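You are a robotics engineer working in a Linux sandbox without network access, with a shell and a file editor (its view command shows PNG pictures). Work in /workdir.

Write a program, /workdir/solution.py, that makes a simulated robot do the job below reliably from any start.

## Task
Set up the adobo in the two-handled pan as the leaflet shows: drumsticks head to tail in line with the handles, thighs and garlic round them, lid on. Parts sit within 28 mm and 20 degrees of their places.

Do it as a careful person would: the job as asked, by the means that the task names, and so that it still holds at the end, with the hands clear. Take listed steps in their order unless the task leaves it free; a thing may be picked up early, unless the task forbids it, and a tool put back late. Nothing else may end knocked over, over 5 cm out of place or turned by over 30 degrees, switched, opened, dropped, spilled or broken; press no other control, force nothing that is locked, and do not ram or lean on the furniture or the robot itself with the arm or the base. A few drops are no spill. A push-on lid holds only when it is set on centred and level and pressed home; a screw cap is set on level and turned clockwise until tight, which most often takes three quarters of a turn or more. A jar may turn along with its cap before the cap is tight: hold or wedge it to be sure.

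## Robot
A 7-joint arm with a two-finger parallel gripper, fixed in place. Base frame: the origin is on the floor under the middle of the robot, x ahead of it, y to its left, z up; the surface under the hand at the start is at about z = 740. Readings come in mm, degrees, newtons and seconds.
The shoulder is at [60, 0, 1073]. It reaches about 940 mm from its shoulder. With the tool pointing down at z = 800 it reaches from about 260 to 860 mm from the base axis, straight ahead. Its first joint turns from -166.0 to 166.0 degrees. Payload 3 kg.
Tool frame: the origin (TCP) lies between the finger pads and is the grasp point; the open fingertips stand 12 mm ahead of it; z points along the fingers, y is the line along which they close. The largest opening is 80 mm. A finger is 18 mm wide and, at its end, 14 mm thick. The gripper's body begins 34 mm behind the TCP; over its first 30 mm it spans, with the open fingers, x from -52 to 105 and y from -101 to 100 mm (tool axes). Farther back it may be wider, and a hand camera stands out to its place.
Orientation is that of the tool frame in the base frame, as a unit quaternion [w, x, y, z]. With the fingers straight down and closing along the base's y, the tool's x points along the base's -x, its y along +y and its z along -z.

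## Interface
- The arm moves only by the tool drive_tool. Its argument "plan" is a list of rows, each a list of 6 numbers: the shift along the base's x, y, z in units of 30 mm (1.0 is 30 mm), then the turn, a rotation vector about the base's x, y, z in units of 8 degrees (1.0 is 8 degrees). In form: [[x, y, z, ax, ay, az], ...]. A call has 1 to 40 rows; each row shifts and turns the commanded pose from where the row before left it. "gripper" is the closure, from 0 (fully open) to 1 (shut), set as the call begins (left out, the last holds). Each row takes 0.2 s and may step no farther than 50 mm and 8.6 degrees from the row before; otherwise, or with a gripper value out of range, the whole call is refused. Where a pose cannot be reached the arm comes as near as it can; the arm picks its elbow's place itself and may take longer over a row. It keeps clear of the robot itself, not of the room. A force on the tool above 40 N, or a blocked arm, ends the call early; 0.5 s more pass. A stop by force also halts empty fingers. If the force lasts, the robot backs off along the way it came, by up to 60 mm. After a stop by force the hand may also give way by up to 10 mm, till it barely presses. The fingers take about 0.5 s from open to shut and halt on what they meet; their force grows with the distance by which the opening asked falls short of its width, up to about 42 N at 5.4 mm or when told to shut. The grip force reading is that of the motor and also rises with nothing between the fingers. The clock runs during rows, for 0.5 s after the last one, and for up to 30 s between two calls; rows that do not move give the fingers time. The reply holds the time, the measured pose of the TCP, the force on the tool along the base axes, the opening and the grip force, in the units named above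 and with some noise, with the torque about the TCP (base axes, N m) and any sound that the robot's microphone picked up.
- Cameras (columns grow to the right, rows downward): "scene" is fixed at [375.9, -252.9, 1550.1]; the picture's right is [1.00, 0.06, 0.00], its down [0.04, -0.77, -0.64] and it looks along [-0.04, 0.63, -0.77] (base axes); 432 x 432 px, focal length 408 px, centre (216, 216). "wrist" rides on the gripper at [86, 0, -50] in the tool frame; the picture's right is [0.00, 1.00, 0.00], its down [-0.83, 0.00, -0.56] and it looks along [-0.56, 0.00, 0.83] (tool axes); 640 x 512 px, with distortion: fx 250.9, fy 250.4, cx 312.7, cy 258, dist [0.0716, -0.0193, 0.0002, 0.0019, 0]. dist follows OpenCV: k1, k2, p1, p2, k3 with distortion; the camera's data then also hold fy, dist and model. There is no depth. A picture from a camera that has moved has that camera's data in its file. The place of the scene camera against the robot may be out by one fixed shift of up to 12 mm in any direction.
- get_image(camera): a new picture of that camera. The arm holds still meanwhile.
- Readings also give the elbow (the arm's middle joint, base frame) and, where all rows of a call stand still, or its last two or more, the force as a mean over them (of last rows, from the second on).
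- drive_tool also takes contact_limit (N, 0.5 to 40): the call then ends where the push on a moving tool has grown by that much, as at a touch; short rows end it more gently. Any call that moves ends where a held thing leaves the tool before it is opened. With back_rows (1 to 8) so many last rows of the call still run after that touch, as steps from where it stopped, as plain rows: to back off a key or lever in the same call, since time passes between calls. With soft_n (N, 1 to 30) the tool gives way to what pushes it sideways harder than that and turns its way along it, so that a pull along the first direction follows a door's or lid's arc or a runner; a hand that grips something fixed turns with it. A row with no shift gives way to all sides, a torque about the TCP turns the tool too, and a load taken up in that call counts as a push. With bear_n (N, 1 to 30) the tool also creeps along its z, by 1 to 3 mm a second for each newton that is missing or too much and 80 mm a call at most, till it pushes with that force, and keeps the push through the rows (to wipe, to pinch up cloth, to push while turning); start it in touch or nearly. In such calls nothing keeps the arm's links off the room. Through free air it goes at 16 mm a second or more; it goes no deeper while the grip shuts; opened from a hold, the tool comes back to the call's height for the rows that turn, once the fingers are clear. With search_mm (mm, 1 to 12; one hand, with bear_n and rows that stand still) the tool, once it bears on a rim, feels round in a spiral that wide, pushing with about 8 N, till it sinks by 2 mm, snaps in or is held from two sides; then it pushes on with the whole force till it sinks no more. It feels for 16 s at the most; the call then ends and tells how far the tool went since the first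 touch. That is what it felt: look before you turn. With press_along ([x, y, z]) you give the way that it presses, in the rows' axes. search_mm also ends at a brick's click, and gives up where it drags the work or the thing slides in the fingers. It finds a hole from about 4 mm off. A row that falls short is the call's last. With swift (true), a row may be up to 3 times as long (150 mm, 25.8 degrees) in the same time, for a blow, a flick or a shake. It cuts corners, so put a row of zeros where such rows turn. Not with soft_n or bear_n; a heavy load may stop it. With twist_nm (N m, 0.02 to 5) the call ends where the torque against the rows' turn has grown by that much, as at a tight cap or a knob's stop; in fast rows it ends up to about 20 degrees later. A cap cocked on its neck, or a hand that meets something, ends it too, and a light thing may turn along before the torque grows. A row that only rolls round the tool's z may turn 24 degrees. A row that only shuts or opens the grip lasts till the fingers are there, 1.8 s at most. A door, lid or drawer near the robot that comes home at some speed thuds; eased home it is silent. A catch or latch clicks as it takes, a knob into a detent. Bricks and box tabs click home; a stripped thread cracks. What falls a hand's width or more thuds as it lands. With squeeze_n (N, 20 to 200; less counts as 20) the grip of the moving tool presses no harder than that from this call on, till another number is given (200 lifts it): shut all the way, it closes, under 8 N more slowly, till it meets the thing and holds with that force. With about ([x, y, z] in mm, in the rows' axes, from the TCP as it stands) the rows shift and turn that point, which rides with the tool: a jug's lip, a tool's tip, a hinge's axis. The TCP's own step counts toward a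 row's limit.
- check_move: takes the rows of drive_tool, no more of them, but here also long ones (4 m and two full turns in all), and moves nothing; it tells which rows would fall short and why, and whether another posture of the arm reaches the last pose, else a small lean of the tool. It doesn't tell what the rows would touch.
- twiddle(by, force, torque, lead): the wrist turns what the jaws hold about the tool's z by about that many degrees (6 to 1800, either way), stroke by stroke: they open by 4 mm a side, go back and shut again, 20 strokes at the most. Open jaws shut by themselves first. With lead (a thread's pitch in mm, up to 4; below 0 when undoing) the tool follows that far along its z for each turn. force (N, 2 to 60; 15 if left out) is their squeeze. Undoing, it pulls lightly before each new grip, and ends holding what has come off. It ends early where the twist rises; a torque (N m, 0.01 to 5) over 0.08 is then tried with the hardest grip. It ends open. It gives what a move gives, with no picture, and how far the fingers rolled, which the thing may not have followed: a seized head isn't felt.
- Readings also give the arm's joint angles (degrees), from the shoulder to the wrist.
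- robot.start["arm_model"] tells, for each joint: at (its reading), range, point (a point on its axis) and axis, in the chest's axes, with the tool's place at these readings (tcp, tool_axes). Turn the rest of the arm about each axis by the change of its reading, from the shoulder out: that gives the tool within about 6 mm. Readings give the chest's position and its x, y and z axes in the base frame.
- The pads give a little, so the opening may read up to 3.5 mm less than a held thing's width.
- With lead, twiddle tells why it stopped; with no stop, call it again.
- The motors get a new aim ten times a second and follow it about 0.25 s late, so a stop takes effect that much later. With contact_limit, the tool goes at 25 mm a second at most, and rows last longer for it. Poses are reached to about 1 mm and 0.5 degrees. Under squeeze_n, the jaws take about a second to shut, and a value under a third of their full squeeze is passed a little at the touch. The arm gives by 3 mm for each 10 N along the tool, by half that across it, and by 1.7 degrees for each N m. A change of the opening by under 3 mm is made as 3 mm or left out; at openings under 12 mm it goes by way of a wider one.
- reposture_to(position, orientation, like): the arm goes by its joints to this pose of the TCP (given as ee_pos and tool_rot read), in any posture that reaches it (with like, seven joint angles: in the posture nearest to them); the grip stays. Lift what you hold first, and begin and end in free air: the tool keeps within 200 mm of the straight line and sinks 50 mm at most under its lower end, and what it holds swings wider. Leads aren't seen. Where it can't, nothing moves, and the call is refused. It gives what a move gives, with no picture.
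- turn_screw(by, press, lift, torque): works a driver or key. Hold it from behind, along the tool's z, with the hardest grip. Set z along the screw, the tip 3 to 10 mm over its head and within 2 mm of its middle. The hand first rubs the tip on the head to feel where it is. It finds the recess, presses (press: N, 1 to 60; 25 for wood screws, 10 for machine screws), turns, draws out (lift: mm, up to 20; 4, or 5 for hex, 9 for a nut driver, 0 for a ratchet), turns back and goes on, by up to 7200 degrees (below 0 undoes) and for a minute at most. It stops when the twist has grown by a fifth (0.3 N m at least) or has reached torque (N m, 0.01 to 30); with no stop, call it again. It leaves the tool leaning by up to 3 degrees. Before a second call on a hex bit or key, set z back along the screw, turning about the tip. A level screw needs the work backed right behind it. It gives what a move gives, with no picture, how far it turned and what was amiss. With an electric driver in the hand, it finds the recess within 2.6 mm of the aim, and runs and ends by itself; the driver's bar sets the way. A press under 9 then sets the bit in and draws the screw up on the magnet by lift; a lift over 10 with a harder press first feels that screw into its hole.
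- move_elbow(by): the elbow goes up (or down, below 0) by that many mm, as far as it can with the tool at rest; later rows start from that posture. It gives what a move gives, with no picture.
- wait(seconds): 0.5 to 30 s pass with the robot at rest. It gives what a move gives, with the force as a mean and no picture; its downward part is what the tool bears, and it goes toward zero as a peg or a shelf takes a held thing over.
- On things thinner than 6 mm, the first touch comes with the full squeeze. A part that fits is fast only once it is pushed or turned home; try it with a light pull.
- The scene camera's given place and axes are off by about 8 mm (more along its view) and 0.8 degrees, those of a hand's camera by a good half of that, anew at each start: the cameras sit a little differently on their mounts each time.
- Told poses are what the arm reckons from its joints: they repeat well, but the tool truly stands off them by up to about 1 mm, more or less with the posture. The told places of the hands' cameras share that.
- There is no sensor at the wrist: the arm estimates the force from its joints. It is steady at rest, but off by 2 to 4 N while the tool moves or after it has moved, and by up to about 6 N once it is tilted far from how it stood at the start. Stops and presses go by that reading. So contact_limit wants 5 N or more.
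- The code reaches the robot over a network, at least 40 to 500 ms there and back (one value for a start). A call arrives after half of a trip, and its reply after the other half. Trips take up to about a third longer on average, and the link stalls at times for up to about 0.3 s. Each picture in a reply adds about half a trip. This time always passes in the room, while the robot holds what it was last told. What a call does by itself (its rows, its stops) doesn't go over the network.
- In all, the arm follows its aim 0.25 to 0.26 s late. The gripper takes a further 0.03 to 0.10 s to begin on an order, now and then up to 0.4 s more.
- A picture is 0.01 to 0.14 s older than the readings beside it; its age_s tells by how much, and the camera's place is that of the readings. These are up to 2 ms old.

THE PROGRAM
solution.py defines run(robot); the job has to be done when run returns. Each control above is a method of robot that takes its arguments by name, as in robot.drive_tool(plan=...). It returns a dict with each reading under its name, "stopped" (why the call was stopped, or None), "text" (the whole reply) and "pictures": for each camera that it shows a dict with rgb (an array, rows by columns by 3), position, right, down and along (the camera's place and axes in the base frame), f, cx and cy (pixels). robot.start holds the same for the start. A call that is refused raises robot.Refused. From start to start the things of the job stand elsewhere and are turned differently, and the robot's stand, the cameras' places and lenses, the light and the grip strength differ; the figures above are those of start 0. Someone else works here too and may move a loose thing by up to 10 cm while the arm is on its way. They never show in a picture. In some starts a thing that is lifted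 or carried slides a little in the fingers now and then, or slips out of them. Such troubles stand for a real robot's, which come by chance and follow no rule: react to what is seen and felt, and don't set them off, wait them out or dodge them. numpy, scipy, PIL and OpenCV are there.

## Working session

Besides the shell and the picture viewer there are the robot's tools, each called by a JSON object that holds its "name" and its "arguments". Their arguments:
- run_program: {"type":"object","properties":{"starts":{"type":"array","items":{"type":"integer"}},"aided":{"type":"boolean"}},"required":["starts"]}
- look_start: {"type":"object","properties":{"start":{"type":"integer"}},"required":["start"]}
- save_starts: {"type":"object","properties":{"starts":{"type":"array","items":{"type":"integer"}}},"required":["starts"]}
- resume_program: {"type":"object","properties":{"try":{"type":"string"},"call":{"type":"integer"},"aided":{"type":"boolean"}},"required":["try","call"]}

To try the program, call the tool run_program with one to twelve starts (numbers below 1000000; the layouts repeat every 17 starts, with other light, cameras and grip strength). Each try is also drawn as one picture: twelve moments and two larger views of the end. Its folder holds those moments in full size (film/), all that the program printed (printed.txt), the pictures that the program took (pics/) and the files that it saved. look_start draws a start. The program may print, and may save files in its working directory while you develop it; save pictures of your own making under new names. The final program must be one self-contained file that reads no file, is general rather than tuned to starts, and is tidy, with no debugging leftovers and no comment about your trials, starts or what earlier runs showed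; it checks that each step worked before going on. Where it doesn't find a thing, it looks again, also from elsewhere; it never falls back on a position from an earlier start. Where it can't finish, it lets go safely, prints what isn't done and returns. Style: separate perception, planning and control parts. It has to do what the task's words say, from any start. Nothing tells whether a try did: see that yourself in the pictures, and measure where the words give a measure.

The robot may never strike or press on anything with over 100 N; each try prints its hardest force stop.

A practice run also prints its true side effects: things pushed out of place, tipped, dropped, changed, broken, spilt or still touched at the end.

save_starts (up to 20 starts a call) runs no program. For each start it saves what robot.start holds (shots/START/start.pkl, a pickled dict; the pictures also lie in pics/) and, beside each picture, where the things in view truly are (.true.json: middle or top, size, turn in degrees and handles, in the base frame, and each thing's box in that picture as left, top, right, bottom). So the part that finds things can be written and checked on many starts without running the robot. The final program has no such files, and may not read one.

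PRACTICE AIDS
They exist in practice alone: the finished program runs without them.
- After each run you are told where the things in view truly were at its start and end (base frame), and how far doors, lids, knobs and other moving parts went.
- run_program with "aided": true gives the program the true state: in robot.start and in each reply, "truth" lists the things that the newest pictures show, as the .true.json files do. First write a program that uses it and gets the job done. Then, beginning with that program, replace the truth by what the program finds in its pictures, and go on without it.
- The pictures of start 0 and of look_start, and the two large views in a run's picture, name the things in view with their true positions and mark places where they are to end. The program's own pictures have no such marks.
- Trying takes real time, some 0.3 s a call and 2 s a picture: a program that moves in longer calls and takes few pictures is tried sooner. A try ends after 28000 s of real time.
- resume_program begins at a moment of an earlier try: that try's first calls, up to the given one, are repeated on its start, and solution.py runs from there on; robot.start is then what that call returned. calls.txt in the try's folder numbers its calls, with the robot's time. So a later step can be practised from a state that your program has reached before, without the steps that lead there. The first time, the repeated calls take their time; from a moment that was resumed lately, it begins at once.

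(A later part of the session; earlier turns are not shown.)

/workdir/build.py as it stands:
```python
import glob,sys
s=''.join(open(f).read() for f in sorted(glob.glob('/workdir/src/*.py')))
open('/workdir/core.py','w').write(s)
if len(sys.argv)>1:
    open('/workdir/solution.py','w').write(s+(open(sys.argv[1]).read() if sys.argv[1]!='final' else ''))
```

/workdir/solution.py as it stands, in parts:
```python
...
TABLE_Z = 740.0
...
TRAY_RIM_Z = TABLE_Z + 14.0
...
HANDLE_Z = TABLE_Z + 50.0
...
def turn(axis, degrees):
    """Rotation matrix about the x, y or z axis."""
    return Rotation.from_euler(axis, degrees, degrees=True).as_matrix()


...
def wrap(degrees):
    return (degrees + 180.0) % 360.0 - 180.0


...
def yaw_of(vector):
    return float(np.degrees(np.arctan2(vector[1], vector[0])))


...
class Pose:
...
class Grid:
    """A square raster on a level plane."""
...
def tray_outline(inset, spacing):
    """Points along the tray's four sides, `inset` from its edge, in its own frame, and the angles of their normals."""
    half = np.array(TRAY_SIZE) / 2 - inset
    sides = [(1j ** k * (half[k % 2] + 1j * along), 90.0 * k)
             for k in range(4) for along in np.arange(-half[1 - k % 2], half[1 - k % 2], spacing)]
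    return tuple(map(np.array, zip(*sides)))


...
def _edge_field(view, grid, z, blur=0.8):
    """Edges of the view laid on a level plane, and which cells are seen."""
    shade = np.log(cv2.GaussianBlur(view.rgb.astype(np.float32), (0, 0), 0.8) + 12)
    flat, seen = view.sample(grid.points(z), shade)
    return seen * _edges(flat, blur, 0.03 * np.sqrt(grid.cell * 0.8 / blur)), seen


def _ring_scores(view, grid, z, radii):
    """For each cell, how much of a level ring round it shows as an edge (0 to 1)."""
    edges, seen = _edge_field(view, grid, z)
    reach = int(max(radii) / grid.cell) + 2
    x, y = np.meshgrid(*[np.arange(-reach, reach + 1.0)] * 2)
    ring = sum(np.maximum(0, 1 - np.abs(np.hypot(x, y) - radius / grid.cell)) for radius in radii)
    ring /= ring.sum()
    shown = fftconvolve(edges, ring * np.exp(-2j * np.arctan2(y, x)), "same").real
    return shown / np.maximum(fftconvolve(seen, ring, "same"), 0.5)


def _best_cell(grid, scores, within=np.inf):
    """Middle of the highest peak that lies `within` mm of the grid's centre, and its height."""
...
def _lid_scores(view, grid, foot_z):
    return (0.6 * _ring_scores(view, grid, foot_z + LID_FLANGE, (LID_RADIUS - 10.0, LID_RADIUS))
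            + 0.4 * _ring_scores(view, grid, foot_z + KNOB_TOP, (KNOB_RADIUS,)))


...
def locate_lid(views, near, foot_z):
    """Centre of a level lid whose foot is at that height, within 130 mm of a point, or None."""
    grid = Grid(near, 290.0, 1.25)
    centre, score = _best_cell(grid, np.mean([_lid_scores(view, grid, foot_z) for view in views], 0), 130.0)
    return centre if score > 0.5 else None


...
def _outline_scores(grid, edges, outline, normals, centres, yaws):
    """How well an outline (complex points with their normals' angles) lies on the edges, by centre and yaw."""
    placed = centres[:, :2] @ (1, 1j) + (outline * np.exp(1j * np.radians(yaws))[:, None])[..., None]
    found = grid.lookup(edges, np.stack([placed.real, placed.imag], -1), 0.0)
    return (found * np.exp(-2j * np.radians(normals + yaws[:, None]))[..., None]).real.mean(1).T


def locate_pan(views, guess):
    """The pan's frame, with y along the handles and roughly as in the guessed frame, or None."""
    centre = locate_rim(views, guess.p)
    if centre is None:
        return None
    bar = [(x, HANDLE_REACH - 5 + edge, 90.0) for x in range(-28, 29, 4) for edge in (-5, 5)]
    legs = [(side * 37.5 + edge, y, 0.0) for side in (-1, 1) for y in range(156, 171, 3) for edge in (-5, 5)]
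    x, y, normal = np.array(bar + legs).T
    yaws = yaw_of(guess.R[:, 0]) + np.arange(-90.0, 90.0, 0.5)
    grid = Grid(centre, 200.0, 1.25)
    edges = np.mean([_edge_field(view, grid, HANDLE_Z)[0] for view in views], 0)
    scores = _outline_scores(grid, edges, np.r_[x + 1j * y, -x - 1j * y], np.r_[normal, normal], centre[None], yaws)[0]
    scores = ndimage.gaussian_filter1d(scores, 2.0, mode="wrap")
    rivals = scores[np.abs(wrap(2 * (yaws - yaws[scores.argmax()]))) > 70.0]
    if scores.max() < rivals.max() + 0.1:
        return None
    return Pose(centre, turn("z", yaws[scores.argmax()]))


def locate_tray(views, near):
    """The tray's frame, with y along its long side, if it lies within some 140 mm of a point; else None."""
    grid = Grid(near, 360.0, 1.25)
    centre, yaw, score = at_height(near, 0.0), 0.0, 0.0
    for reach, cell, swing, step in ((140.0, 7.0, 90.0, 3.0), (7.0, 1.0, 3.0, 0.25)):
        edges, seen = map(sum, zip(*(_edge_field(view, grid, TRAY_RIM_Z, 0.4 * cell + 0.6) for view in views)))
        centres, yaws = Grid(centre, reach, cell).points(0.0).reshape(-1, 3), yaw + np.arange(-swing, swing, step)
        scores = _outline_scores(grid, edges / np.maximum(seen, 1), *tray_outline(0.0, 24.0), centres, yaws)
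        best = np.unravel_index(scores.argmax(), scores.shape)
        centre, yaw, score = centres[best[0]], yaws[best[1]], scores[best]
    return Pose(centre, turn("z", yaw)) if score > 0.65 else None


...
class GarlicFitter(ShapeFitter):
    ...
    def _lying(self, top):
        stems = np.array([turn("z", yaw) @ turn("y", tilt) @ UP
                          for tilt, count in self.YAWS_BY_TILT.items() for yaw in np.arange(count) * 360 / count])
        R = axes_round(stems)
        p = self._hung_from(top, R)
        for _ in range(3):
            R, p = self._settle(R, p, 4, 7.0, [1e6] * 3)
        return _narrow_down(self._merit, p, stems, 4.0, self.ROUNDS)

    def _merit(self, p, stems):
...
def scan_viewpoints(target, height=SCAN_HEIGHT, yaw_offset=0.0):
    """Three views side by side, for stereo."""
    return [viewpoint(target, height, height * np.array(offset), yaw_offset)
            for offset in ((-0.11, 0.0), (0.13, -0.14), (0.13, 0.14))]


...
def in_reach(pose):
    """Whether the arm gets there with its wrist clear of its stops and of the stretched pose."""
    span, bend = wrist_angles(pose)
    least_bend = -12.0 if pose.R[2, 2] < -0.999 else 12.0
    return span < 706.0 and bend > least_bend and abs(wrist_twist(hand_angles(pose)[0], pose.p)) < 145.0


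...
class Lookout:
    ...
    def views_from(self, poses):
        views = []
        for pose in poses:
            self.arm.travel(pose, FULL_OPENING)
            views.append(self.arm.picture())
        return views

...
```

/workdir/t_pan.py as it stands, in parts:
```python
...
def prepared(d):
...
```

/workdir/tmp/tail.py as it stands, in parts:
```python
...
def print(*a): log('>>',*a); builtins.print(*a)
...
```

```bash
cd /workdir; cp solution.py sol_022.py; rm -rf src_bak_ctx6; cp -r src src_bak_ctx6; python3 - <<'EOF'
import glob
def sub(old,new):
    hits=[f for f in glob.glob('src/*.py') if old in open(f).read()]
    assert len(hits)==1,(hits,old)
    s=open(hits[0]).read(); assert s.count(old)==1
    open(hits[0],'w').write(s.replace(old,new)); print(hits[0])
sub('''def _ring_scores(view, grid, z, radii):''','''def _shared_edges(views, grid, z, blur=0.8):
    """Edges on a level plane, averaged for each cell over the views that see it."""
    edges, seen = map(sum, zip(*(_edge_field(view, grid, z, blur) for view in views)))
    return edges / np.maximum(seen, 1)


def _ring_scores(view, grid, z, radii):''')
sub('''    yaws = yaw_of(guess.R[:, 0]) + np.arange(-90.0, 90.0, 0.5)
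    grid = Grid(centre, 200.0, 1.25)
    edges = np.mean([_edge_field(view, grid, HANDLE_Z)[0] for view in views], 0)
    scores = _outline_scores(grid, edges, np.r_[x + 1j * y, -x - 1j * y], np.r_[normal, normal], centre[None], yaws)[0]
    scores = ndimage.gaussian_filter1d(scores, 2.0, mode="wrap")
''','''    yaws = yaw_of(guess.R[:, 0]) + np.arange(-90.0, 90.0, 0.5)
    grid = Grid(centre, 200.0, 1.25)
    edges = _shared_edges(views, grid, HANDLE_Z)
    handles = _outline_scores(grid, edges, x + 1j * y, normal, centre[None], np.r_[yaws, yaws + 180.0])[0]
    fainter, clearer = np.sort(ndimage.gaussian_filter1d(handles, 2.0, mode="wrap").reshape(2, -1), 0)
    scores = 0.25 * fainter + 0.75 * clearer        # the rim may hide one of the handles
''')
sub('''        edges, seen = map(sum, zip(*(_edge_field(view, grid, TRAY_RIM_Z, 0.4 * cell + 0.6) for view in views)))
''','''        edges = _shared_edges(views, grid, TRAY_RIM_Z, 0.4 * cell + 0.6)
''')
sub('''_outline_scores(grid, edges / np.maximum(seen, 1), *tray_outline(0.0, 24.0), centres, yaws)''','''_outline_scores(grid, edges, *tray_outline(0.0, 24.0), centres, yaws)''')
sub('''    return centre if score > 0.5 else None
''','''    least = 0.55 if foot_z > TABLE_Z else 0.45      # on the pan, its bare rim looks a little like a lid
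    return centre if score > least else None
''')
sub('''        for _ in range(3):
            guess = scene.pan
            views = self.views_from(scan_viewpoints(guess.p, height, yaw_offset))
''','''        for swing in (0.0, 30.0, -30.0):
            guess = scene.pan
            views = self.views_from(scan_viewpoints(guess.p, height, yaw_offset + swing))
''')
EOF
python3 build.py final; diff sol_022.py solution.py; awk 'length>120' solution.py | wc -l
cat > t_pan4.py <<'EOF'
from t_pan import *
import sol_022 as O
def job(d):
    vs,pan,scans,place=prepared(d)
    got=[S.locate_pan(s,pan) for s in scans[:-1]]
    dy=[abs(S.wrap(S.yaw_of(g.R[:,0])-S.yaw_of(pan.R[:,0]))) for g in got if g]
    # any turn of the guess must give the same axis
    alt=S.locate_pan(scans[0],S.Pose(pan.p+(40,-50,0),pan.R@S.turn('z',88)))
    t,u=S.locate_tray(vs[6:9],place),O.locate_tray(vs[6:9],place)
    reach=all(S.in_reach(p) for sw in (0,30,-30) for p in S.scan_viewpoints(pan.p,S.SCAN_HEIGHT,sw))
    # a lid that is not there: search the table beside the real one, and the open pan
    g=S.Grid(pan.p,290.0,1.25)
    false=max(S._best_cell(g,S._lid_scores(v,g,S.TABLE_Z),130.0)[1] for v in scans[-2][:1]+vs[3:4])
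    return '%s found %d/%d dyaw %.1f alt %.1f tray same %s reach %s on %s off %s table-false %.2f'%(d[-8:],len(dy),len(got),max(dy),S.wrap(2*(S.yaw_of(alt.R[:,0])-S.yaw_of(pan.R[:,0])))/2,np.allclose(t.p,u.p),reach,
        S.locate_lid(scans[-1],pan.p,S.SEATED_FOOT_Z) is not None,S.locate_lid(scans[-2],pan.p,S.SEATED_FOOT_Z) is not None,false)
if __name__=='__main__':
    ds=sorted(glob.glob('runs/021_*')+glob.glob('runs/022_*'))
    with Pool(2) as p:
        for r in p.imap(job,ds): print(r,flush=True)
EOF
OMP_NUM_THREADS=1 OPENBLAS_NUM_THREADS=1 timeout 560 python3 t_pan4.py
```

```text
src/35_cookware.py
src/35_cookware.py
src/35_cookware.py
src/35_cookware.py
src/35_cookware.py
src/65_lookout.py
534a535,540
> def _shared_edges(views, grid, z, blur=0.8):
>     """Edges on a level plane, averaged for each cell over the views that see it."""
>     edges, seen = map(sum, zip(*(_edge_field(view, grid, z, blur) for view in views)))
>     return edges / np.maximum(seen, 1)
> 
> 
618c624,625
<     return centre if score > 0.5 else None
---
>     least = 0.55 if foot_z > TABLE_Z else 0.45      # on the pan, its bare rim looks a little like a lid
>     return centre if score > least else None
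669,671c676,679
<     edges = np.mean([_edge_field(view, grid, HANDLE_Z)[0] for view in views], 0)
<     scores = _outline_scores(grid, edges, np.r_[x + 1j * y, -x - 1j * y], np.r_[normal, normal], centre[None], yaws)[0]
<     scores = ndimage.gaussian_filter1d(scores, 2.0, mode="wrap")
---
>     edges = _shared_edges(views, grid, HANDLE_Z)
>     handles = _outline_scores(grid, edges, x + 1j * y, normal, centre[None], np.r_[yaws, yaws + 180.0])[0]
>     fainter, clearer = np.sort(ndimage.gaussian_filter1d(handles, 2.0, mode="wrap").reshape(2, -1), 0)
>     scores = 0.25 * fainter + 0.75 * clearer        # the rim may hide one of the handles
683c691
<         edges, seen = map(sum, zip(*(_edge_field(view, grid, TRAY_RIM_Z, 0.4 * cell + 0.6) for view in views)))
---
>         edges = _shared_edges(views, grid, TRAY_RIM_Z, 0.4 * cell + 0.6)
685c693
<         scores = _outline_scores(grid, edges / np.maximum(seen, 1), *tray_outline(0.0, 24.0), centres, yaws)
---
>         scores = _outline_scores(grid, edges, *tray_outline(0.0, 24.0), centres, yaws)
1799c1807
<         for _ in range(3):
---
>         for swing in (0.0, 30.0, -30.0):
1801c1809
<             views = self.views_from(scan_viewpoints(guess.p, height, yaw_offset))
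---
>             views = self.views_from(scan_viewpoints(guess.p, height, yaw_offset + swing))
0
start100 found 7/7 dyaw 0.0 alt 0.0 tray same True reach True on True off False table-false 0.38
_start89 found 7/7 dyaw 0.0 alt 0.0 tray same True reach True on True off False table-false 0.40
_start90 found 7/7 dyaw 0.0 alt 0.0 tray same True reach True on True off False table-false 0.39
_start91 found 7/7 dyaw 0.5 alt 0.5 tray same True reach True on True off False table-false 0.48
_start92 found 7/7 dyaw 0.5 alt 0.5 tray same True reach True on True off False table-false 0.36
_start93 found 7/7 dyaw 0.5 alt -0.5 tray same True reach True on True off False table-false 0.38
_start94 found 7/7 dyaw 0.5 alt 0.0 tray same True reach True on True off False table-false 0.39
_start95 found 7/7 dyaw 0.0 alt 0.0 tray same True reach True on True off False table-false 0.39
_start96 found 7/7 dyaw 0.0 alt 0.0 tray same True reach True on True off False table-false 0.42
_start97 found 7/7 dyaw 0.0 alt 0.0 tray same True reach True on True off False table-false 0.41
_start98 found 7/7 dyaw 0.0 alt 0.0 tray same True reach True on True off False table-false 0.42
_start99 found 9/9 dyaw 0.5 alt 0.5 tray same True reach True on True off False table-false 0.36
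start101 found 7/7 dyaw 0.0 alt 0.0 tray same True reach True on True off False table-false 0.38
start102 found 7/7 dyaw 0.0 alt 0.0 tray same True reach True on True off False table-false 0.44
start103 found 7/7 dyaw 0.0 alt -0.0 tray same True reach True on True off False table-false 0.42
start104 found 7/7 dyaw 0.0 alt 0.0 tray same True reach True on True off False table-false 0.44
start105 found 7/7 dyaw 0.0 alt 0.0 tray same True reach True on True off False table-false 0.42
start106 found 7/7 dyaw 0.0 alt 0.0 tray same True reach True on True off False table-false 0.42
start107 found 7/7 dyaw 0.0 alt 0.0 tray same True reach True on True off False table-false 0.38
start108 found 7/7 dyaw 0.0 alt 0.0 tray same True reach True on True off False table-false 0.47
start109 found 7/7 dyaw 0.0 alt -0.0 tray same True reach True on True off False table-false 0.37
start110 found 7/7 dyaw 0.0 alt 0.0 tray same True reach True on True off False table-false 0.45
start111 found 7/7 dyaw 0.0 alt 0.0 tray same True reach True on True off False table-false 0.41
start112 found 17/17 dyaw 0.0 alt 0.0 tray same True reach True on True off False table-false 0.37
```

```bash
cd /workdir; python3 - <<'EOF'
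f='src/35_cookware.py'; s=open(f).read()
old='''    least = 0.55 if foot_z > TABLE_Z else 0.45      # on the pan, its bare rim looks a little like a lid
    return centre if score > least else None
'''
assert s.count(old)==1
open(f,'w').write(s.replace(old,'    return centre if score > 0.5 else None\n'))
EOF
python3 build.py final; diff sol_022.py solution.py | grep -c '^[<>]'; python3 -c "import solution"
```

```text
21
```

{"name": "run_program", "arguments": {"starts": [112,113,114,115,116,117,118,119,120,121,122,123]}}

```text
start 112: the program ran to its end; ended at 549 s after 209 calls; force stops 0; side effects: none; picture: runs/023_start112/film.png
truly, at the start (base frame, mm): two handled pan middle [348.0, 600.0, 775.0], turned -46.0 degrees; seasoned chicken drumstick middle [446.0, 307.0, 763.0], turned -50.0 degrees; seasoned chicken drumstick middle [502.0, 354.0, 763.0], turned -50.0 degrees; seasoned chicken drumstick middle [559.0, 402.0, 763.0], turned -50.0 degrees; seasoned chicken thigh middle [609.0, 456.0, 761.0], turned 40.0 degrees; whole garlic head middle [523.0, 199.0, 764.0], turned 37.0 degrees; seasoned chicken thigh middle [667.0, 387.0, 761.0], turned 40.0 degrees; whole garlic head middle [592.0, 289.0, 764.0], turned -50.0 degrees; knobbed pan lid middle [82.0, 822.0, 771.0], turned -37.0 degrees; white enamel tray middle [561.0, 357.0, 747.0], turned -50.0 degrees
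truly, at the end (base frame, mm): two handled pan middle [348.0, 600.0, 775.0], turned -46.0 degrees; seasoned chicken drumstick middle [346.0, 601.0, 763.0], turned -137.0 degrees; seasoned chicken drumstick middle [310.0, 645.0, 763.0], turned 44.0 degrees; seasoned chicken drumstick middle [389.0, 560.0, 763.0], turned 45.0 degrees; seasoned chicken thigh middle [409.0, 660.0, 761.0], turned -48.0 degrees; whole garlic head middle [418.0, 524.0, 764.0], turned 50.0 degrees; seasoned chicken thigh middle [284.0, 540.0, 761.0], turned 134.0 degrees; whole garlic head middle [278.0, 675.0, 764.0], turned -37.0 degrees; knobbed pan lid middle [348.0, 599.0, 835.0], turned -61.0 degrees
The adobo is laid out and the lid is on.

start 113: the program ran to its end; ended at 542 s after 213 calls; force stops 0; side effects: none; picture: runs/023_start113/film.png
truly, at the start (base frame, mm): two handled pan middle [506.0, 193.0, 775.0], turned -92.0 degrees; seasoned chicken drumstick middle [385.0, -75.0, 763.0], turned -94.0 degrees; seasoned chicken drumstick middle [459.0, -80.0, 763.0], turned -94.0 degrees; seasoned chicken drumstick middle [533.0, -84.0, 763.0], turned -94.0 degrees; seasoned chicken thigh middle [606.0, -79.0, 761.0], turned -4.0 degrees; whole garlic head middle [389.0, -183.0, 764.0], turned -94.0 degrees; seasoned chicken thigh middle [600.0, -169.0, 761.0], turned -4.0 degrees; whole garlic head middle [504.0, -192.0, 764.0], turned -123.0 degrees; knobbed pan lid middle [479.0, 594.0, 771.0], turned -144.0 degrees
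truly, at the end (base frame, mm): two handled pan middle [506.0, 193.0, 775.0], turned -92.0 degrees; seasoned chicken drumstick middle [504.0, 195.0, 763.0], turned 177.0 degrees; seasoned chicken drumstick middle [513.0, 248.0, 763.0], turned -1.0 degrees; seasoned chicken drumstick middle [504.0, 136.0, 763.0], turned -1.0 degrees; seasoned chicken thigh middle [595.0, 190.0, 761.0], turned -92.0 degrees; whole garlic head middle [509.0, 296.0, 764.0], turned -65.0 degrees; seasoned chicken thigh middle [413.0, 197.0, 761.0], turned 89.0 degrees; whole garlic head middle [501.0, 90.0, 764.0], turned -96.0 degrees; knobbed pan lid middle [505.0, 193.0, 835.0], turned 180.0 degrees; adobo leaflet middle [853.0, 154.0, 873.0], turned -84.0 degrees
The adobo is laid out and the lid is on.

start 114: the program ran to its end; ended at 538 s after 229 calls; force stops 0; side effects: none; picture: runs/023_start114/film.png
truly, at the start (base frame, mm): two handled pan middle [325.0, 410.0, 775.0], turned -40.0 degrees; seasoned chicken drumstick middle [421.0, 133.0, 763.0], turned -45.0 degrees; seasoned chicken drumstick middle [481.0, 189.0, 763.0], turned 131.0 degrees; seasoned chicken drumstick middle [526.0, 237.0, 763.0], turned -45.0 degrees; seasoned chicken thigh middle [572.0, 295.0, 761.0], turned 45.0 degrees; whole garlic head middle [490.0, 27.0, 764.0], turned 32.0 degrees; seasoned chicken thigh middle [635.0, 231.0, 761.0], turned 45.0 degrees; whole garlic head middle [569.0, 127.0, 764.0], turned -45.0 degrees; knobbed pan lid middle [33.0, 673.0, 771.0], turned -73.0 degrees; white enamel tray middle [532.0, 193.0, 747.0], turned -45.0 degrees
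truly, at the end (base frame, mm): two handled pan middle [325.0, 410.0, 775.0], turned -40.0 degrees; seasoned chicken drumstick middle [323.0, 409.0, 763.0], turned -128.0 degrees; seasoned chicken drumstick middle [282.0, 448.0, 763.0], turned 51.0 degrees; seasoned chicken drumstick middle [369.0, 373.0, 763.0], turned 51.0 degrees; seasoned chicken thigh middle [381.0, 475.0, 761.0], turned -44.0 degrees; whole garlic head middle [405.0, 344.0, 764.0], turned 97.0 degrees; seasoned chicken thigh middle [268.0, 341.0, 761.0], turned 139.0 degrees; whole garlic head middle [245.0, 476.0, 764.0], turned 80.0 degrees; knobbed pan lid middle [326.0, 410.0, 835.0], turned -108.0 degrees; adobo leaflet middle [617.0, 597.0, 873.0], turned -36.0 degrees
The adobo is laid out and the lid is on.

start 115: the program ran to its end; ended at 546 s after 210 calls; force stops 0; side effects: none; picture: runs/023_start115/film.png
truly, at the start (base frame, mm): two handled pan middle [608.0, 100.0, 775.0], turned -93.0 degrees; seasoned chicken drumstick middle [488.0, -194.0, 763.0], turned -89.0 degrees; seasoned chicken drumstick middle [562.0, -192.0, 763.0], turned -89.0 degrees; seasoned chicken drumstick middle [636.0, -190.0, 763.0], turned -89.0 degrees; seasoned chicken thigh middle [709.0, -179.0, 761.0], turned 1.0 degrees; whole garlic head middle [502.0, -301.0, 764.0], turned -89.0 degrees; seasoned chicken thigh middle [711.0, -269.0, 761.0], turned 1.0 degrees; whole garlic head middle [612.0, -295.0, 764.0], turned 85.0 degrees; knobbed pan lid middle [580.0, 498.0, 771.0], turned -117.0 degrees
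truly, at the end (base frame, mm): two handled pan middle [608.0, 100.0, 775.0], turned -93.0 degrees; seasoned chicken drumstick middle [607.0, 103.0, 763.0], turned 177.0 degrees; seasoned chicken drumstick middle [611.0, 156.0, 763.0], turned -1.0 degrees; seasoned chicken drumstick middle [606.0, 41.0, 763.0], turned -3.0 degrees; seasoned chicken thigh middle [694.0, 97.0, 761.0], turned -94.0 degrees; whole garlic head middle [613.0, 203.0, 764.0], turned -77.0 degrees; seasoned chicken thigh middle [518.0, 107.0, 761.0], turned 88.0 degrees; whole garlic head middle [602.0, -3.0, 764.0], turned 112.0 degrees; knobbed pan lid middle [608.0, 100.0, 835.0], turned -150.0 degrees
The adobo is laid out and the lid is on.

start 116: the program ran to its end; ended at 510 s after 209 calls; force stops 0; side effects: none; picture: runs/023_start116/film.png
truly, at the start (base frame, mm): two handled pan middle [404.0, 473.0, 775.0], turned -42.0 degrees; seasoned chicken drumstick middle [482.0, 189.0, 763.0], turned -46.0 degrees; seasoned chicken drumstick middle [535.0, 240.0, 763.0], turned -46.0 degrees; seasoned chicken drumstick middle [588.0, 292.0, 763.0], turned -46.0 degrees; seasoned chicken thigh middle [634.0, 350.0, 761.0], turned 44.0 degrees; whole garlic head middle [582.0, 101.0, 764.0], turned -142.0 degrees; seasoned chicken thigh middle [697.0, 286.0, 761.0], turned 44.0 degrees; whole garlic head middle [623.0, 155.0, 764.0], turned -158.0 degrees; knobbed pan lid middle [174.0, 739.0, 771.0], turned -135.0 degrees
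truly, at the end (base frame, mm): two handled pan middle [404.0, 473.0, 775.0], turned -42.0 degrees; seasoned chicken drumstick middle [400.0, 474.0, 763.0], turned -132.0 degrees; seasoned chicken drumstick middle [363.0, 513.0, 763.0], turned 48.0 degrees; seasoned chicken drumstick middle [447.0, 434.0, 763.0], turned 48.0 degrees; seasoned chicken thigh middle [460.0, 538.0, 761.0], turned -43.0 degrees; whole garlic head middle [327.0, 542.0, 764.0], turned -156.0 degrees; seasoned chicken thigh middle [345.0, 407.0, 761.0], turned 137.0 degrees; whole garlic head middle [481.0, 402.0, 764.0], turned -170.0 degrees; knobbed pan lid middle [402.0, 473.0, 835.0], turned -159.0 degrees
The adobo is laid out and the lid is on.

start 117: the program ran to its end; ended at 712 s after 256 calls; force stops 0; side effects: none; picture: runs/023_start117/film.png
truly, at the start (base frame, mm): two handled pan middle [300.0, 546.0, 775.0], turned -43.0 degrees; seasoned chicken drumstick middle [418.0, 240.0, 763.0], turned -42.0 degrees; seasoned chicken drumstick middle [468.0, 294.0, 763.0], turned -42.0 degrees; seasoned chicken drumstick middle [518.0, 349.0, 763.0], turned -42.0 degrees; seasoned chicken thigh middle [560.0, 409.0, 761.0], turned 48.0 degrees; whole garlic head middle [539.0, 213.0, 764.0], turned 46.0 degrees; seasoned chicken thigh middle [627.0, 348.0, 761.0], turned 48.0 degrees; whole garlic head middle [586.0, 259.0, 764.0], turned 24.0 degrees; knobbed pan lid middle [13.0, 809.0, 771.0], turned -8.0 degrees
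truly, at the end (base frame, mm): two handled pan middle [300.0, 546.0, 775.0], turned -43.0 degrees; seasoned chicken drumstick middle [299.0, 546.0, 763.0], turned -133.0 degrees; seasoned chicken drumstick middle [263.0, 580.0, 763.0], turned 48.0 degrees; seasoned chicken drumstick middle [343.0, 508.0, 763.0], turned 48.0 degrees; seasoned chicken thigh middle [359.0, 610.0, 761.0], turned -44.0 degrees; whole garlic head middle [227.0, 618.0, 764.0], turned 62.0 degrees; seasoned chicken thigh middle [242.0, 481.0, 761.0], turned 137.0 degrees; whole garlic head middle [377.0, 475.0, 764.0], turned 41.0 degrees; knobbed pan lid middle [302.0, 546.0, 835.0], turned -35.0 degrees
Looking again: the fingers did not close on the drumstick.
Looking again: the arm cannot change its posture: it found no way there; nothing moved.
The adobo is laid out and the lid is on.

start 118: the program ran to its end; ended at 514 s after 210 calls; force stops 0; side effects: none; picture: runs/023_start118/film.png
truly, at the start (base frame, mm): two handled pan middle [381.0, 544.0, 775.0], turned -40.0 degrees; seasoned chicken drumstick middle [467.0, 243.0, 763.0], turned -45.0 degrees; seasoned chicken drumstick middle [519.0, 295.0, 763.0], turned -45.0 degrees; seasoned chicken drumstick middle [571.0, 348.0, 763.0], turned -45.0 degrees; seasoned chicken thigh middle [616.0, 406.0, 761.0], turned 45.0 degrees; whole garlic head middle [551.0, 175.0, 764.0], turned -45.0 degrees; seasoned chicken thigh middle [680.0, 342.0, 761.0], turned 45.0 degrees; whole garlic head middle [652.0, 240.0, 765.0], turned 17.0 degrees; knobbed pan lid middle [111.0, 792.0, 771.0], turned -126.0 degrees; white enamel tray middle [578.0, 303.0, 747.0], turned -45.0 degrees
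truly, at the end (base frame, mm): two handled pan middle [382.0, 544.0, 775.0], turned -40.0 degrees; seasoned chicken drumstick middle [382.0, 544.0, 763.0], turned -129.0 degrees; seasoned chicken drumstick middle [337.0, 582.0, 763.0], turned 51.0 degrees; seasoned chicken drumstick middle [425.0, 506.0, 763.0], turned 51.0 degrees; seasoned chicken thigh middle [441.0, 611.0, 761.0], turned -39.0 degrees; whole garlic head middle [305.0, 609.0, 764.0], turned 80.0 degrees; seasoned chicken thigh middle [325.0, 475.0, 761.0], turned 141.0 degrees; whole garlic head middle [461.0, 478.0, 764.0], turned 6.0 degrees; knobbed pan lid middle [383.0, 543.0, 835.0], turned -153.0 degrees
The adobo is laid out and the lid is on.

start 119: the program ran to its end; ended at 596 s after 209 calls; force stops 0; side effects: none; picture: runs/023_start119/film.png
truly, at the start (base frame, mm): two handled pan middle [344.0, 442.0, 775.0], turned -40.0 degrees; seasoned chicken drumstick middle [428.0, 141.0, 763.0], turned -46.0 degrees; seasoned chicken drumstick middle [481.0, 192.0, 763.0], turned -46.0 degrees; seasoned chicken drumstick middle [534.0, 244.0, 763.0], turned -46.0 degrees; seasoned chicken thigh middle [580.0, 301.0, 761.0], turned 44.0 degrees; whole garlic head middle [511.0, 71.0, 764.0], turned -46.0 degrees; seasoned chicken thigh middle [643.0, 237.0, 761.0], turned 44.0 degrees; whole garlic head middle [575.0, 134.0, 764.0], turned -46.0 degrees; knobbed pan lid middle [60.0, 709.0, 771.0], turned 29.0 degrees
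truly, at the end (base frame, mm): two handled pan middle [344.0, 442.0, 775.0], turned -40.0 degrees; seasoned chicken drumstick middle [344.0, 441.0, 763.0], turned -130.0 degrees; seasoned chicken drumstick middle [299.0, 480.0, 763.0], turned 51.0 degrees; seasoned chicken drumstick middle [387.0, 404.0, 763.0], turned 50.0 degrees; seasoned chicken thigh middle [403.0, 510.0, 761.0], turned -40.0 degrees; whole garlic head middle [264.0, 510.0, 764.0], turned 79.0 degrees; seasoned chicken thigh middle [286.0, 373.0, 761.0], turned 139.0 degrees; whole garlic head middle [423.0, 375.0, 764.0], turned 79.0 degrees; knobbed pan lid middle [344.0, 443.0, 835.0], turned -4.0 degrees
The adobo is laid out and the lid is on.

start 120: the program ran to its end; ended at 540 s after 206 calls; force stops 0; side effects: none; picture: runs/023_start120/film.png
truly, at the start (base frame, mm): two handled pan middle [395.0, 464.0, 775.0], turned -45.0 degrees; seasoned chicken drumstick middle [497.0, 186.0, 763.0], turned -51.0 degrees; seasoned chicken drumstick middle [555.0, 232.0, 763.0], turned -51.0 degrees; seasoned chicken drumstick middle [612.0, 279.0, 763.0], turned -51.0 degrees; seasoned chicken thigh middle [663.0, 331.0, 761.0], turned 39.0 degrees; whole garlic head middle [573.0, 109.0, 764.0], turned -51.0 degrees; seasoned chicken thigh middle [720.0, 261.0, 761.0], turned 39.0 degrees; whole garlic head middle [643.0, 165.0, 764.0], turned -51.0 degrees; knobbed pan lid middle [122.0, 731.0, 771.0], turned 133.0 degrees; white enamel tray middle [614.0, 234.0, 747.0], turned -51.0 degrees
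truly, at the end (base frame, mm): two handled pan middle [395.0, 464.0, 775.0], turned -45.0 degrees; seasoned chicken drumstick middle [394.0, 463.0, 763.0], turned -135.0 degrees; seasoned chicken drumstick middle [353.0, 507.0, 763.0], turned 47.0 degrees; seasoned chicken drumstick middle [437.0, 423.0, 763.0], turned 47.0 degrees; seasoned chicken thigh middle [456.0, 525.0, 761.0], turned -46.0 degrees; whole garlic head middle [323.0, 538.0, 764.0], turned -37.0 degrees; seasoned chicken thigh middle [331.0, 401.0, 761.0], turned 136.0 degrees; whole garlic head middle [469.0, 391.0, 764.0], turned 9.0 degrees; knobbed pan lid middle [396.0, 465.0, 835.0], turned 101.0 degrees
Looking again: the fingers did not close on the drumstick.
The adobo is laid out and the lid is on.

start 121: the program ran to its end; ended at 550 s after 209 calls; force stops 0; side effects: none; picture: runs/023_start121/film.png
truly, at the start (base frame, mm): two handled pan middle [335.0, 478.0, 775.0], turned -46.0 degrees; seasoned chicken drumstick middle [424.0, 166.0, 763.0], turned -45.0 degrees; seasoned chicken drumstick middle [488.0, 239.0, 763.0], turned -40.0 degrees; seasoned chicken drumstick middle [535.0, 296.0, 763.0], turned -40.0 degrees; seasoned chicken thigh middle [574.0, 358.0, 761.0], turned 50.0 degrees; whole garlic head middle [531.0, 122.0, 764.0], turned -40.0 degrees; seasoned chicken thigh middle [644.0, 301.0, 761.0], turned 50.0 degrees; whole garlic head middle [588.0, 191.0, 764.0], turned -40.0 degrees; knobbed pan lid middle [40.0, 715.0, 771.0], turned -118.0 degrees; white enamel tray middle [545.0, 252.0, 747.0], turned -40.0 degrees
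truly, at the end (base frame, mm): two handled pan middle [335.0, 478.0, 775.0], turned -46.0 degrees; seasoned chicken drumstick middle [296.0, 524.0, 763.0], turned 44.0 degrees; seasoned chicken drumstick middle [336.0, 480.0, 763.0], turned -135.0 degrees; seasoned chicken drumstick middle [374.0, 438.0, 763.0], turned 45.0 degrees; seasoned chicken thigh middle [401.0, 541.0, 761.0], turned -43.0 degrees; whole garlic head middle [266.0, 552.0, 764.0], turned 79.0 degrees; seasoned chicken thigh middle [276.0, 417.0, 761.0], turned 133.0 degrees; whole garlic head middle [407.0, 404.0, 764.0], turned 79.0 degrees; knobbed pan lid middle [336.0, 478.0, 835.0], turned -149.0 degrees
The adobo is laid out and the lid is on.

start 122: the program ran to its end; ended at 565 s after 210 calls; force stops 0; side effects: none; picture: runs/023_start122/film.png
truly, at the start (base frame, mm): two handled pan middle [294.0, 413.0, 775.0], turned -45.0 degrees; seasoned chicken drumstick middle [384.0, 152.0, 763.0], turned -45.0 degrees; seasoned chicken drumstick middle [437.0, 204.0, 763.0], turned -45.0 degrees; seasoned chicken drumstick middle [489.0, 256.0, 763.0], turned -45.0 degrees; seasoned chicken thigh middle [534.0, 315.0, 761.0], turned 45.0 degrees; whole garlic head middle [457.0, 74.0, 764.0], turned -10.0 degrees; seasoned chicken thigh middle [598.0, 251.0, 761.0], turned 45.0 degrees; whole garlic head middle [534.0, 115.0, 765.0], turned 1.0 degrees; knobbed pan lid middle [5.0, 679.0, 771.0], turned -84.0 degrees; white enamel tray middle [495.0, 212.0, 747.0], turned -45.0 degrees
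truly, at the end (base frame, mm): two handled pan middle [294.0, 413.0, 775.0], turned -45.0 degrees; seasoned chicken drumstick middle [293.0, 413.0, 763.0], turned -135.0 degrees; seasoned chicken drumstick middle [252.0, 453.0, 763.0], turned 47.0 degrees; seasoned chicken drumstick middle [336.0, 368.0, 763.0], turned 46.0 degrees; seasoned chicken thigh middle [356.0, 476.0, 761.0], turned -44.0 degrees; whole garlic head middle [219.0, 487.0, 764.0], turned 110.0 degrees; seasoned chicken thigh middle [231.0, 349.0, 761.0], turned 135.0 degrees; whole garlic head middle [367.0, 339.0, 764.0], turned 1.0 degrees; knobbed pan lid middle [293.0, 413.0, 835.0], turned -118.0 degrees; adobo leaflet middle [539.0, 684.0, 873.0], turned -50.0 degrees
The adobo is laid out and the lid is on.

start 123: the program ran to its end; ended at 615 s after 237 calls; force stops 0; side effects: none; picture: runs/023_start123/film.png
truly, at the start (base frame, mm): two handled pan middle [275.0, 429.0, 775.0], turned -41.0 degrees; seasoned chicken drumstick middle [384.0, 152.0, 763.0], turned -45.0 degrees; seasoned chicken drumstick middle [437.0, 204.0, 763.0], turned -45.0 degrees; seasoned chicken drumstick middle [489.0, 256.0, 763.0], turned -45.0 degrees; seasoned chicken thigh middle [534.0, 315.0, 761.0], turned 45.0 degrees; whole garlic head middle [439.0, 60.0, 765.0], turned 71.0 degrees; seasoned chicken thigh middle [598.0, 251.0, 761.0], turned 45.0 degrees; whole garlic head middle [553.0, 133.0, 765.0], turned -40.0 degrees; knobbed pan lid middle [-2.0, 699.0, 771.0], turned -92.0 degrees
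truly, at the end (base frame, mm): two handled pan middle [275.0, 429.0, 775.0], turned -41.0 degrees; seasoned chicken drumstick middle [273.0, 429.0, 763.0], turned -131.0 degrees; seasoned chicken drumstick middle [233.0, 468.0, 763.0], turned 50.0 degrees; seasoned chicken drumstick middle [323.0, 389.0, 763.0], turned 49.0 degrees; seasoned chicken thigh middle [336.0, 495.0, 761.0], turned -41.0 degrees; whole garlic head middle [199.0, 497.0, 764.0], turned 151.0 degrees; seasoned chicken thigh middle [217.0, 360.0, 761.0], turned 140.0 degrees; whole garlic head middle [355.0, 359.0, 764.0], turned -36.0 degrees; knobbed pan lid middle [276.0, 431.0, 835.0], turned -126.0 degrees; adobo leaflet middle [458.0, 720.0, 873.0], turned -41.0 degrees
Looking again: what the hand held has slipped out of it.
The adobo is laid out and the lid is on.
```

```bash
cd /workdir; python3 - <<'EOF'
src=open('tmp/ev021.py').read()
head,rest=src.split('R = {',1); tail=rest.split('\n}\n',1)[1]
R='''R = {
112: ((348,600,-46), [(346,601,763,-137),(310,645,763,44),(389,560,763,45)], [(409,660,761,-48),(284,540,761,134)], [(418,524,764),(278,675,764)], (348,599,835)),
113: ((506,193,-92), [(504,195,763,177),(513,248,763,-1),(504,136,763,-1)], [(595,190,761,-92),(413,197,761,89)], [(509,296,764),(501,90,764)], (505,193,835)),
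114: ((325,410,-40), [(323,409,763,-128),(282,448,763,51),(369,373,763,51)], [(381,475,761,-44),(268,341,761,139)], [(405,344,764),(245,476,764)], (326,410,835)),
115: ((608,100,-93), [(607,103,763,177),(611,156,763,-1),(606,41,763,-3)], [(694,97,761,-94),(518,107,761,88)], [(613,203,764),(602,-3,764)], (608,100,835)),
116: ((404,473,-42), [(400,474,763,-132),(363,513,763,48),(447,434,763,48)], [(460,538,761,-43),(345,407,761,137)], [(327,542,764),(481,402,764)], (402,473,835)),
117: ((300,546,-43), [(299,546,763,-133),(263,580,763,48),(343,508,763,48)], [(359,610,761,-44),(242,481,761,137)], [(227,618,764),(377,475,764)], (302,546,835)),
118: ((382,544,-40), [(382,544,763,-129),(337,582,763,51),(425,506,763,51)], [(441,611,761,-39),(325,475,761,141)], [(305,609,764),(461,478,764)], (383,543,835)),
119: ((344,442,-40), [(344,441,763,-130),(299,480,763,51),(387,404,763,50)], [(403,510,761,-40),(286,373,761,139)], [(264,510,764),(423,375,764)], (344,443,835)),
120: ((395,464,-45), [(394,463,763,-135),(353,507,763,47),(437,423,763,47)], [(456,525,761,-46),(331,401,761,136)], [(323,538,764),(469,391,764)], (396,465,835)),
121: ((335,478,-46), [(296,524,763,44),(336,480,763,-135),(374,438,763,45)], [(401,541,761,-43),(276,417,761,133)], [(266,552,764),(407,404,764)], (336,478,835)),
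122: ((294,413,-45), [(293,413,763,-135),(252,453,763,47),(336,368,763,46)], [(356,476,761,-44),(231,349,761,135)], [(219,487,764),(367,339,764)], (293,413,835)),
123: ((275,429,-41), [(273,429,763,-131),(233,468,763,50),(323,389,763,49)], [(336,495,761,-41),(217,360,761,140)], [(199,497,764),(355,359,764)], (276,431,835)),
}
'''
open('tmp/ev023.py','w').write(head+R+tail)
EOF
python3 tmp/ev023.py | cut -d'|' -f1; for s in 117 123; do echo == $s; awk '{printf "%s:%d%s ", $1,$2,substr($4,1,1)}' runs/023_start$s/calls.txt | cut -c380-; echo; done; grep -n "class Arm" -A26 solution.py; grep -n "def _is_wound_up" -A20 solution.py
```

```text
112 as-yaw: 9.6 mm 2 deg lid 1.0 z835 
113 as-yaw: 7.3 mm 1 deg lid 1.0 z835 
114 as-yaw: 7.5 mm 4 deg lid 1.0 z835 
115 as-yaw: 9.1 mm 2 deg lid 0.0 z835 
116 as-yaw: 8.1 mm 1 deg lid 2.0 z835 
117 as-yaw: 7.5 mm 1 deg lid 2.0 z835 
118 as-yaw: 8.9 mm 1 deg lid 1.4 z835 
119 as-yaw: 8.9 mm 1 deg lid 1.0 z835 
120 as-yaw: 10.1 mm 2 deg lid 1.4 z835 
121 as-yaw: 10.9 mm 3 deg lid 1.0 z835 
122 as-yaw: 11.7 mm 2 deg lid 1.0 z835 
123 as-yaw: 12.5 mm 1 deg lid 2.2 z835 
== 117
d 55:146d 56:148d 57:154d 58:154g 59:156d 60:157g 61:159d 62:159g 63:176d 64:177d 65:178g 66:180d 67:184d 68:187d 69:190d 70:191d 71:192d 72:195d 73:200d 74:200g 75:203d 76:203g 77:205d 78:205g 79:219d 80:221d 81:221g 82:223d 83:227d 84:231d 85:232d 86:234d 87:236d 88:239d 89:240g 90:243d 91:247d 92:248d 93:250d 94:252d 95:255d 96:255g 97:257d 98:258g 99:260d 100:260g 101:290d 102:292d 103:292g 104:294d 105:298d 106:302d 107:304d 108:306d 109:308d 110:312d 111:312g 112:314d 113:318d 114:319d 115:321d 116:323d 117:327d 118:327g 119:329d 120:330g 121:332d 122:332g 123:349d 124:351d 125:351g 126:353d 127:357d 128:361d 129:363d 130:365d 131:367d 132:372d 133:372g 134:374d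 135:378d 136:379d 137:381d 138:383d 139:387d 140:387g 141:389d 142:390g 143:392d 144:393g 145:427d 146:428d 147:429g 148:430d 149:434d 150:438d 151:440d 152:442d 153:444d 154:450d 155:450g 156:453d 157:457d 158:458d 159:460d 160:462d 161:466d 162:466g 163:468d 164:469g 165:471d 166:471g 167:499d 168:500d 169:501g 170:502d 171:506d 172:510d 173:512d 174:514d 175:516d 176:520d 177:521g 178:524d 179:527d 180:529d 181:531d 182:533d 183:537d 184:537g 185:539d 186:540g 187:542d 188:542g 189:552d 190:552g 191:556d 192:556g 193:560d 194:560g 195:567d 196:567g 197:569d 198:572r 199:575d 200:575g 201:580d 202:580g 203:584d 204:584g 205:591d 206:593d 207:597d 208:597g 209:599d 210:600g 211:602d 212:603g 213:605d 214:606g 215:608d 216:609g 217:611d 218:611g 219:624d 220:624g 221:628d 222:628g 223:632d 224:632g 225:636d 226:639r 227:643d 228:644g 229:647d 230:647g 231:652d 232:652g 233:656d 234:656g 235:663d 236:663g 237:671d 238:672g 239:674d 240:675g 241:679d 242:683d 243:685d 244:687d 245:693d 246:697d 247:698d 248:700d 249:702d 250:703g 251:705d 252:705g 253:707d 254:708g 255:711d 

== 123
55:137d 56:139d 57:145d 58:145g 59:147d 60:147g 61:149d 62:149g 63:164d 64:165d 65:166g 66:167d 67:171d 68:175d 69:176d 70:178d 71:182d 72:183d 73:184d 74:186d 75:188d 76:193d 77:193g 78:195d 79:196g 80:197d 81:198g 82:213d 83:214d 84:214g 85:216d 86:219d 87:223d 88:225d 89:226d 90:228d 91:232d 92:232g 93:235d 94:239d 95:240d 96:242d 97:244d 98:250d 99:251g 100:253d 101:253g 102:255d 103:255g 104:281d 105:283d 106:283g 107:285d 108:289d 109:292d 110:294d 111:296d 112:298d 113:301d 114:301g 115:303d 116:307d 117:309d 118:311d 119:312d 120:316d 121:316g 122:318d 123:318g 124:320d 125:320g 126:337d 127:338d 128:339g 129:340d 130:344d 131:348d 132:350d 133:352d 134:353d 135:358d 136:358g 137:360d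 138:363d 139:365d 140:367d 141:368d 142:372d 143:372g 144:374d 145:374g 146:376d 147:377g 148:407d 149:409d 150:409g 151:411d 152:414d 153:418d 154:420d 155:421d 156:423d 157:429d 158:429g 159:432d 160:436d 161:437d 162:439d 163:440d 164:444d 165:444g 166:446d 167:446g 168:448d 169:448g 170:469d 171:470d 172:471g 173:472d 174:476d 175:480d 176:481d 177:483d 178:485d 179:489d 180:489g 181:492d 182:495d 183:497d 184:499d 185:501d 186:504d 187:505g 188:507d 189:507g 190:509d 191:509g 192:523d 193:523g 194:525d 195:525g 196:530d 197:533d 198:534d 199:536d 200:538d 201:541d 202:541g 203:543d 204:543g 205:545d 206:545g 207:549d 208:549g 209:551d 210:551g 211:553d 212:553g 213:563d 214:563g 215:565d 216:565g 217:567d 218:567g 219:579d 220:579g 221:581d 222:581g 223:586d 224:590d 225:591d 226:593d 227:598d 228:602d 229:603d 230:605d 231:607d 232:607g 233:609d 234:610g 235:611d 236:612g 237:614d 

1600:class Arm:
1601-    """Moves the hand and takes pictures with it."""
1602-
1603-    SAFE_Z = 900.0
1604-    TOUCH = 8.0
1605-    EASY_POSTURE = (10.0, 0.0, 120.0, 0.0, 50.0)
1606-
1607-    def __init__(self, robot):
1608-        self.robot = robot
1609-        self.reading = robot.start
1610-        self.mount = np.zeros(6)
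1611-        self.held_width = None
1612-
1613-    @property
1614-    def pose(self):
1615-        w, x, y, z = self.reading["tool_rot"]
1616-        return Pose(np.array(self.reading["ee_pos"], float), Rotation.from_quat([x, y, z, w]).as_matrix())
1617-
1618-    @property
1619-    def opening(self):
1620-        return float(self.reading["grip_width"])
1621-
1622-    @property
1623-    def holding(self):
1624-        return self.held_width is not None
1625-
1626-    def picture(self):
1685:    def _is_wound_up(self):
1686-        angles = self.reading["joint angles"]
1687-        return abs(angles[2]) > 70.0 or abs(angles[4]) > 100.0
1688-
1689-    def _unwind(self):
1690-        """Draws the hand in, high over the table, and goes by the joints to an easy posture there."""
1691-        self.rise(1000.0)
1692-        bearing = azimuth(self.pose.p)
1693-        home = Pose(SHOULDER + 430.0 * heading(bearing) + 1090.0 * UP, hand_axes(bearing))
1694-        self.move(Pose(home.p, self.pose.R))
1695-        x, y, z, w = Rotation.from_matrix(home.R).as_quat().tolist()
1696-        try:
1697-            self.reading = self.robot.reposture_to(position=home.p.tolist(), orientation=[w, x, y, z],
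1698-                                                   like=[bearing, *self.EASY_POSTURE, 0.0])
1699-        except self.robot.Refused as refusal:
1700-            raise Setback(f"the arm cannot change its posture: {refusal}") from None
1701-
1702-    @staticmethod
1703-    def _closure(opening):
1704-        return float(np.clip(1.0 - opening / FULL_OPENING, 0.0, 1.0))
1705-
```

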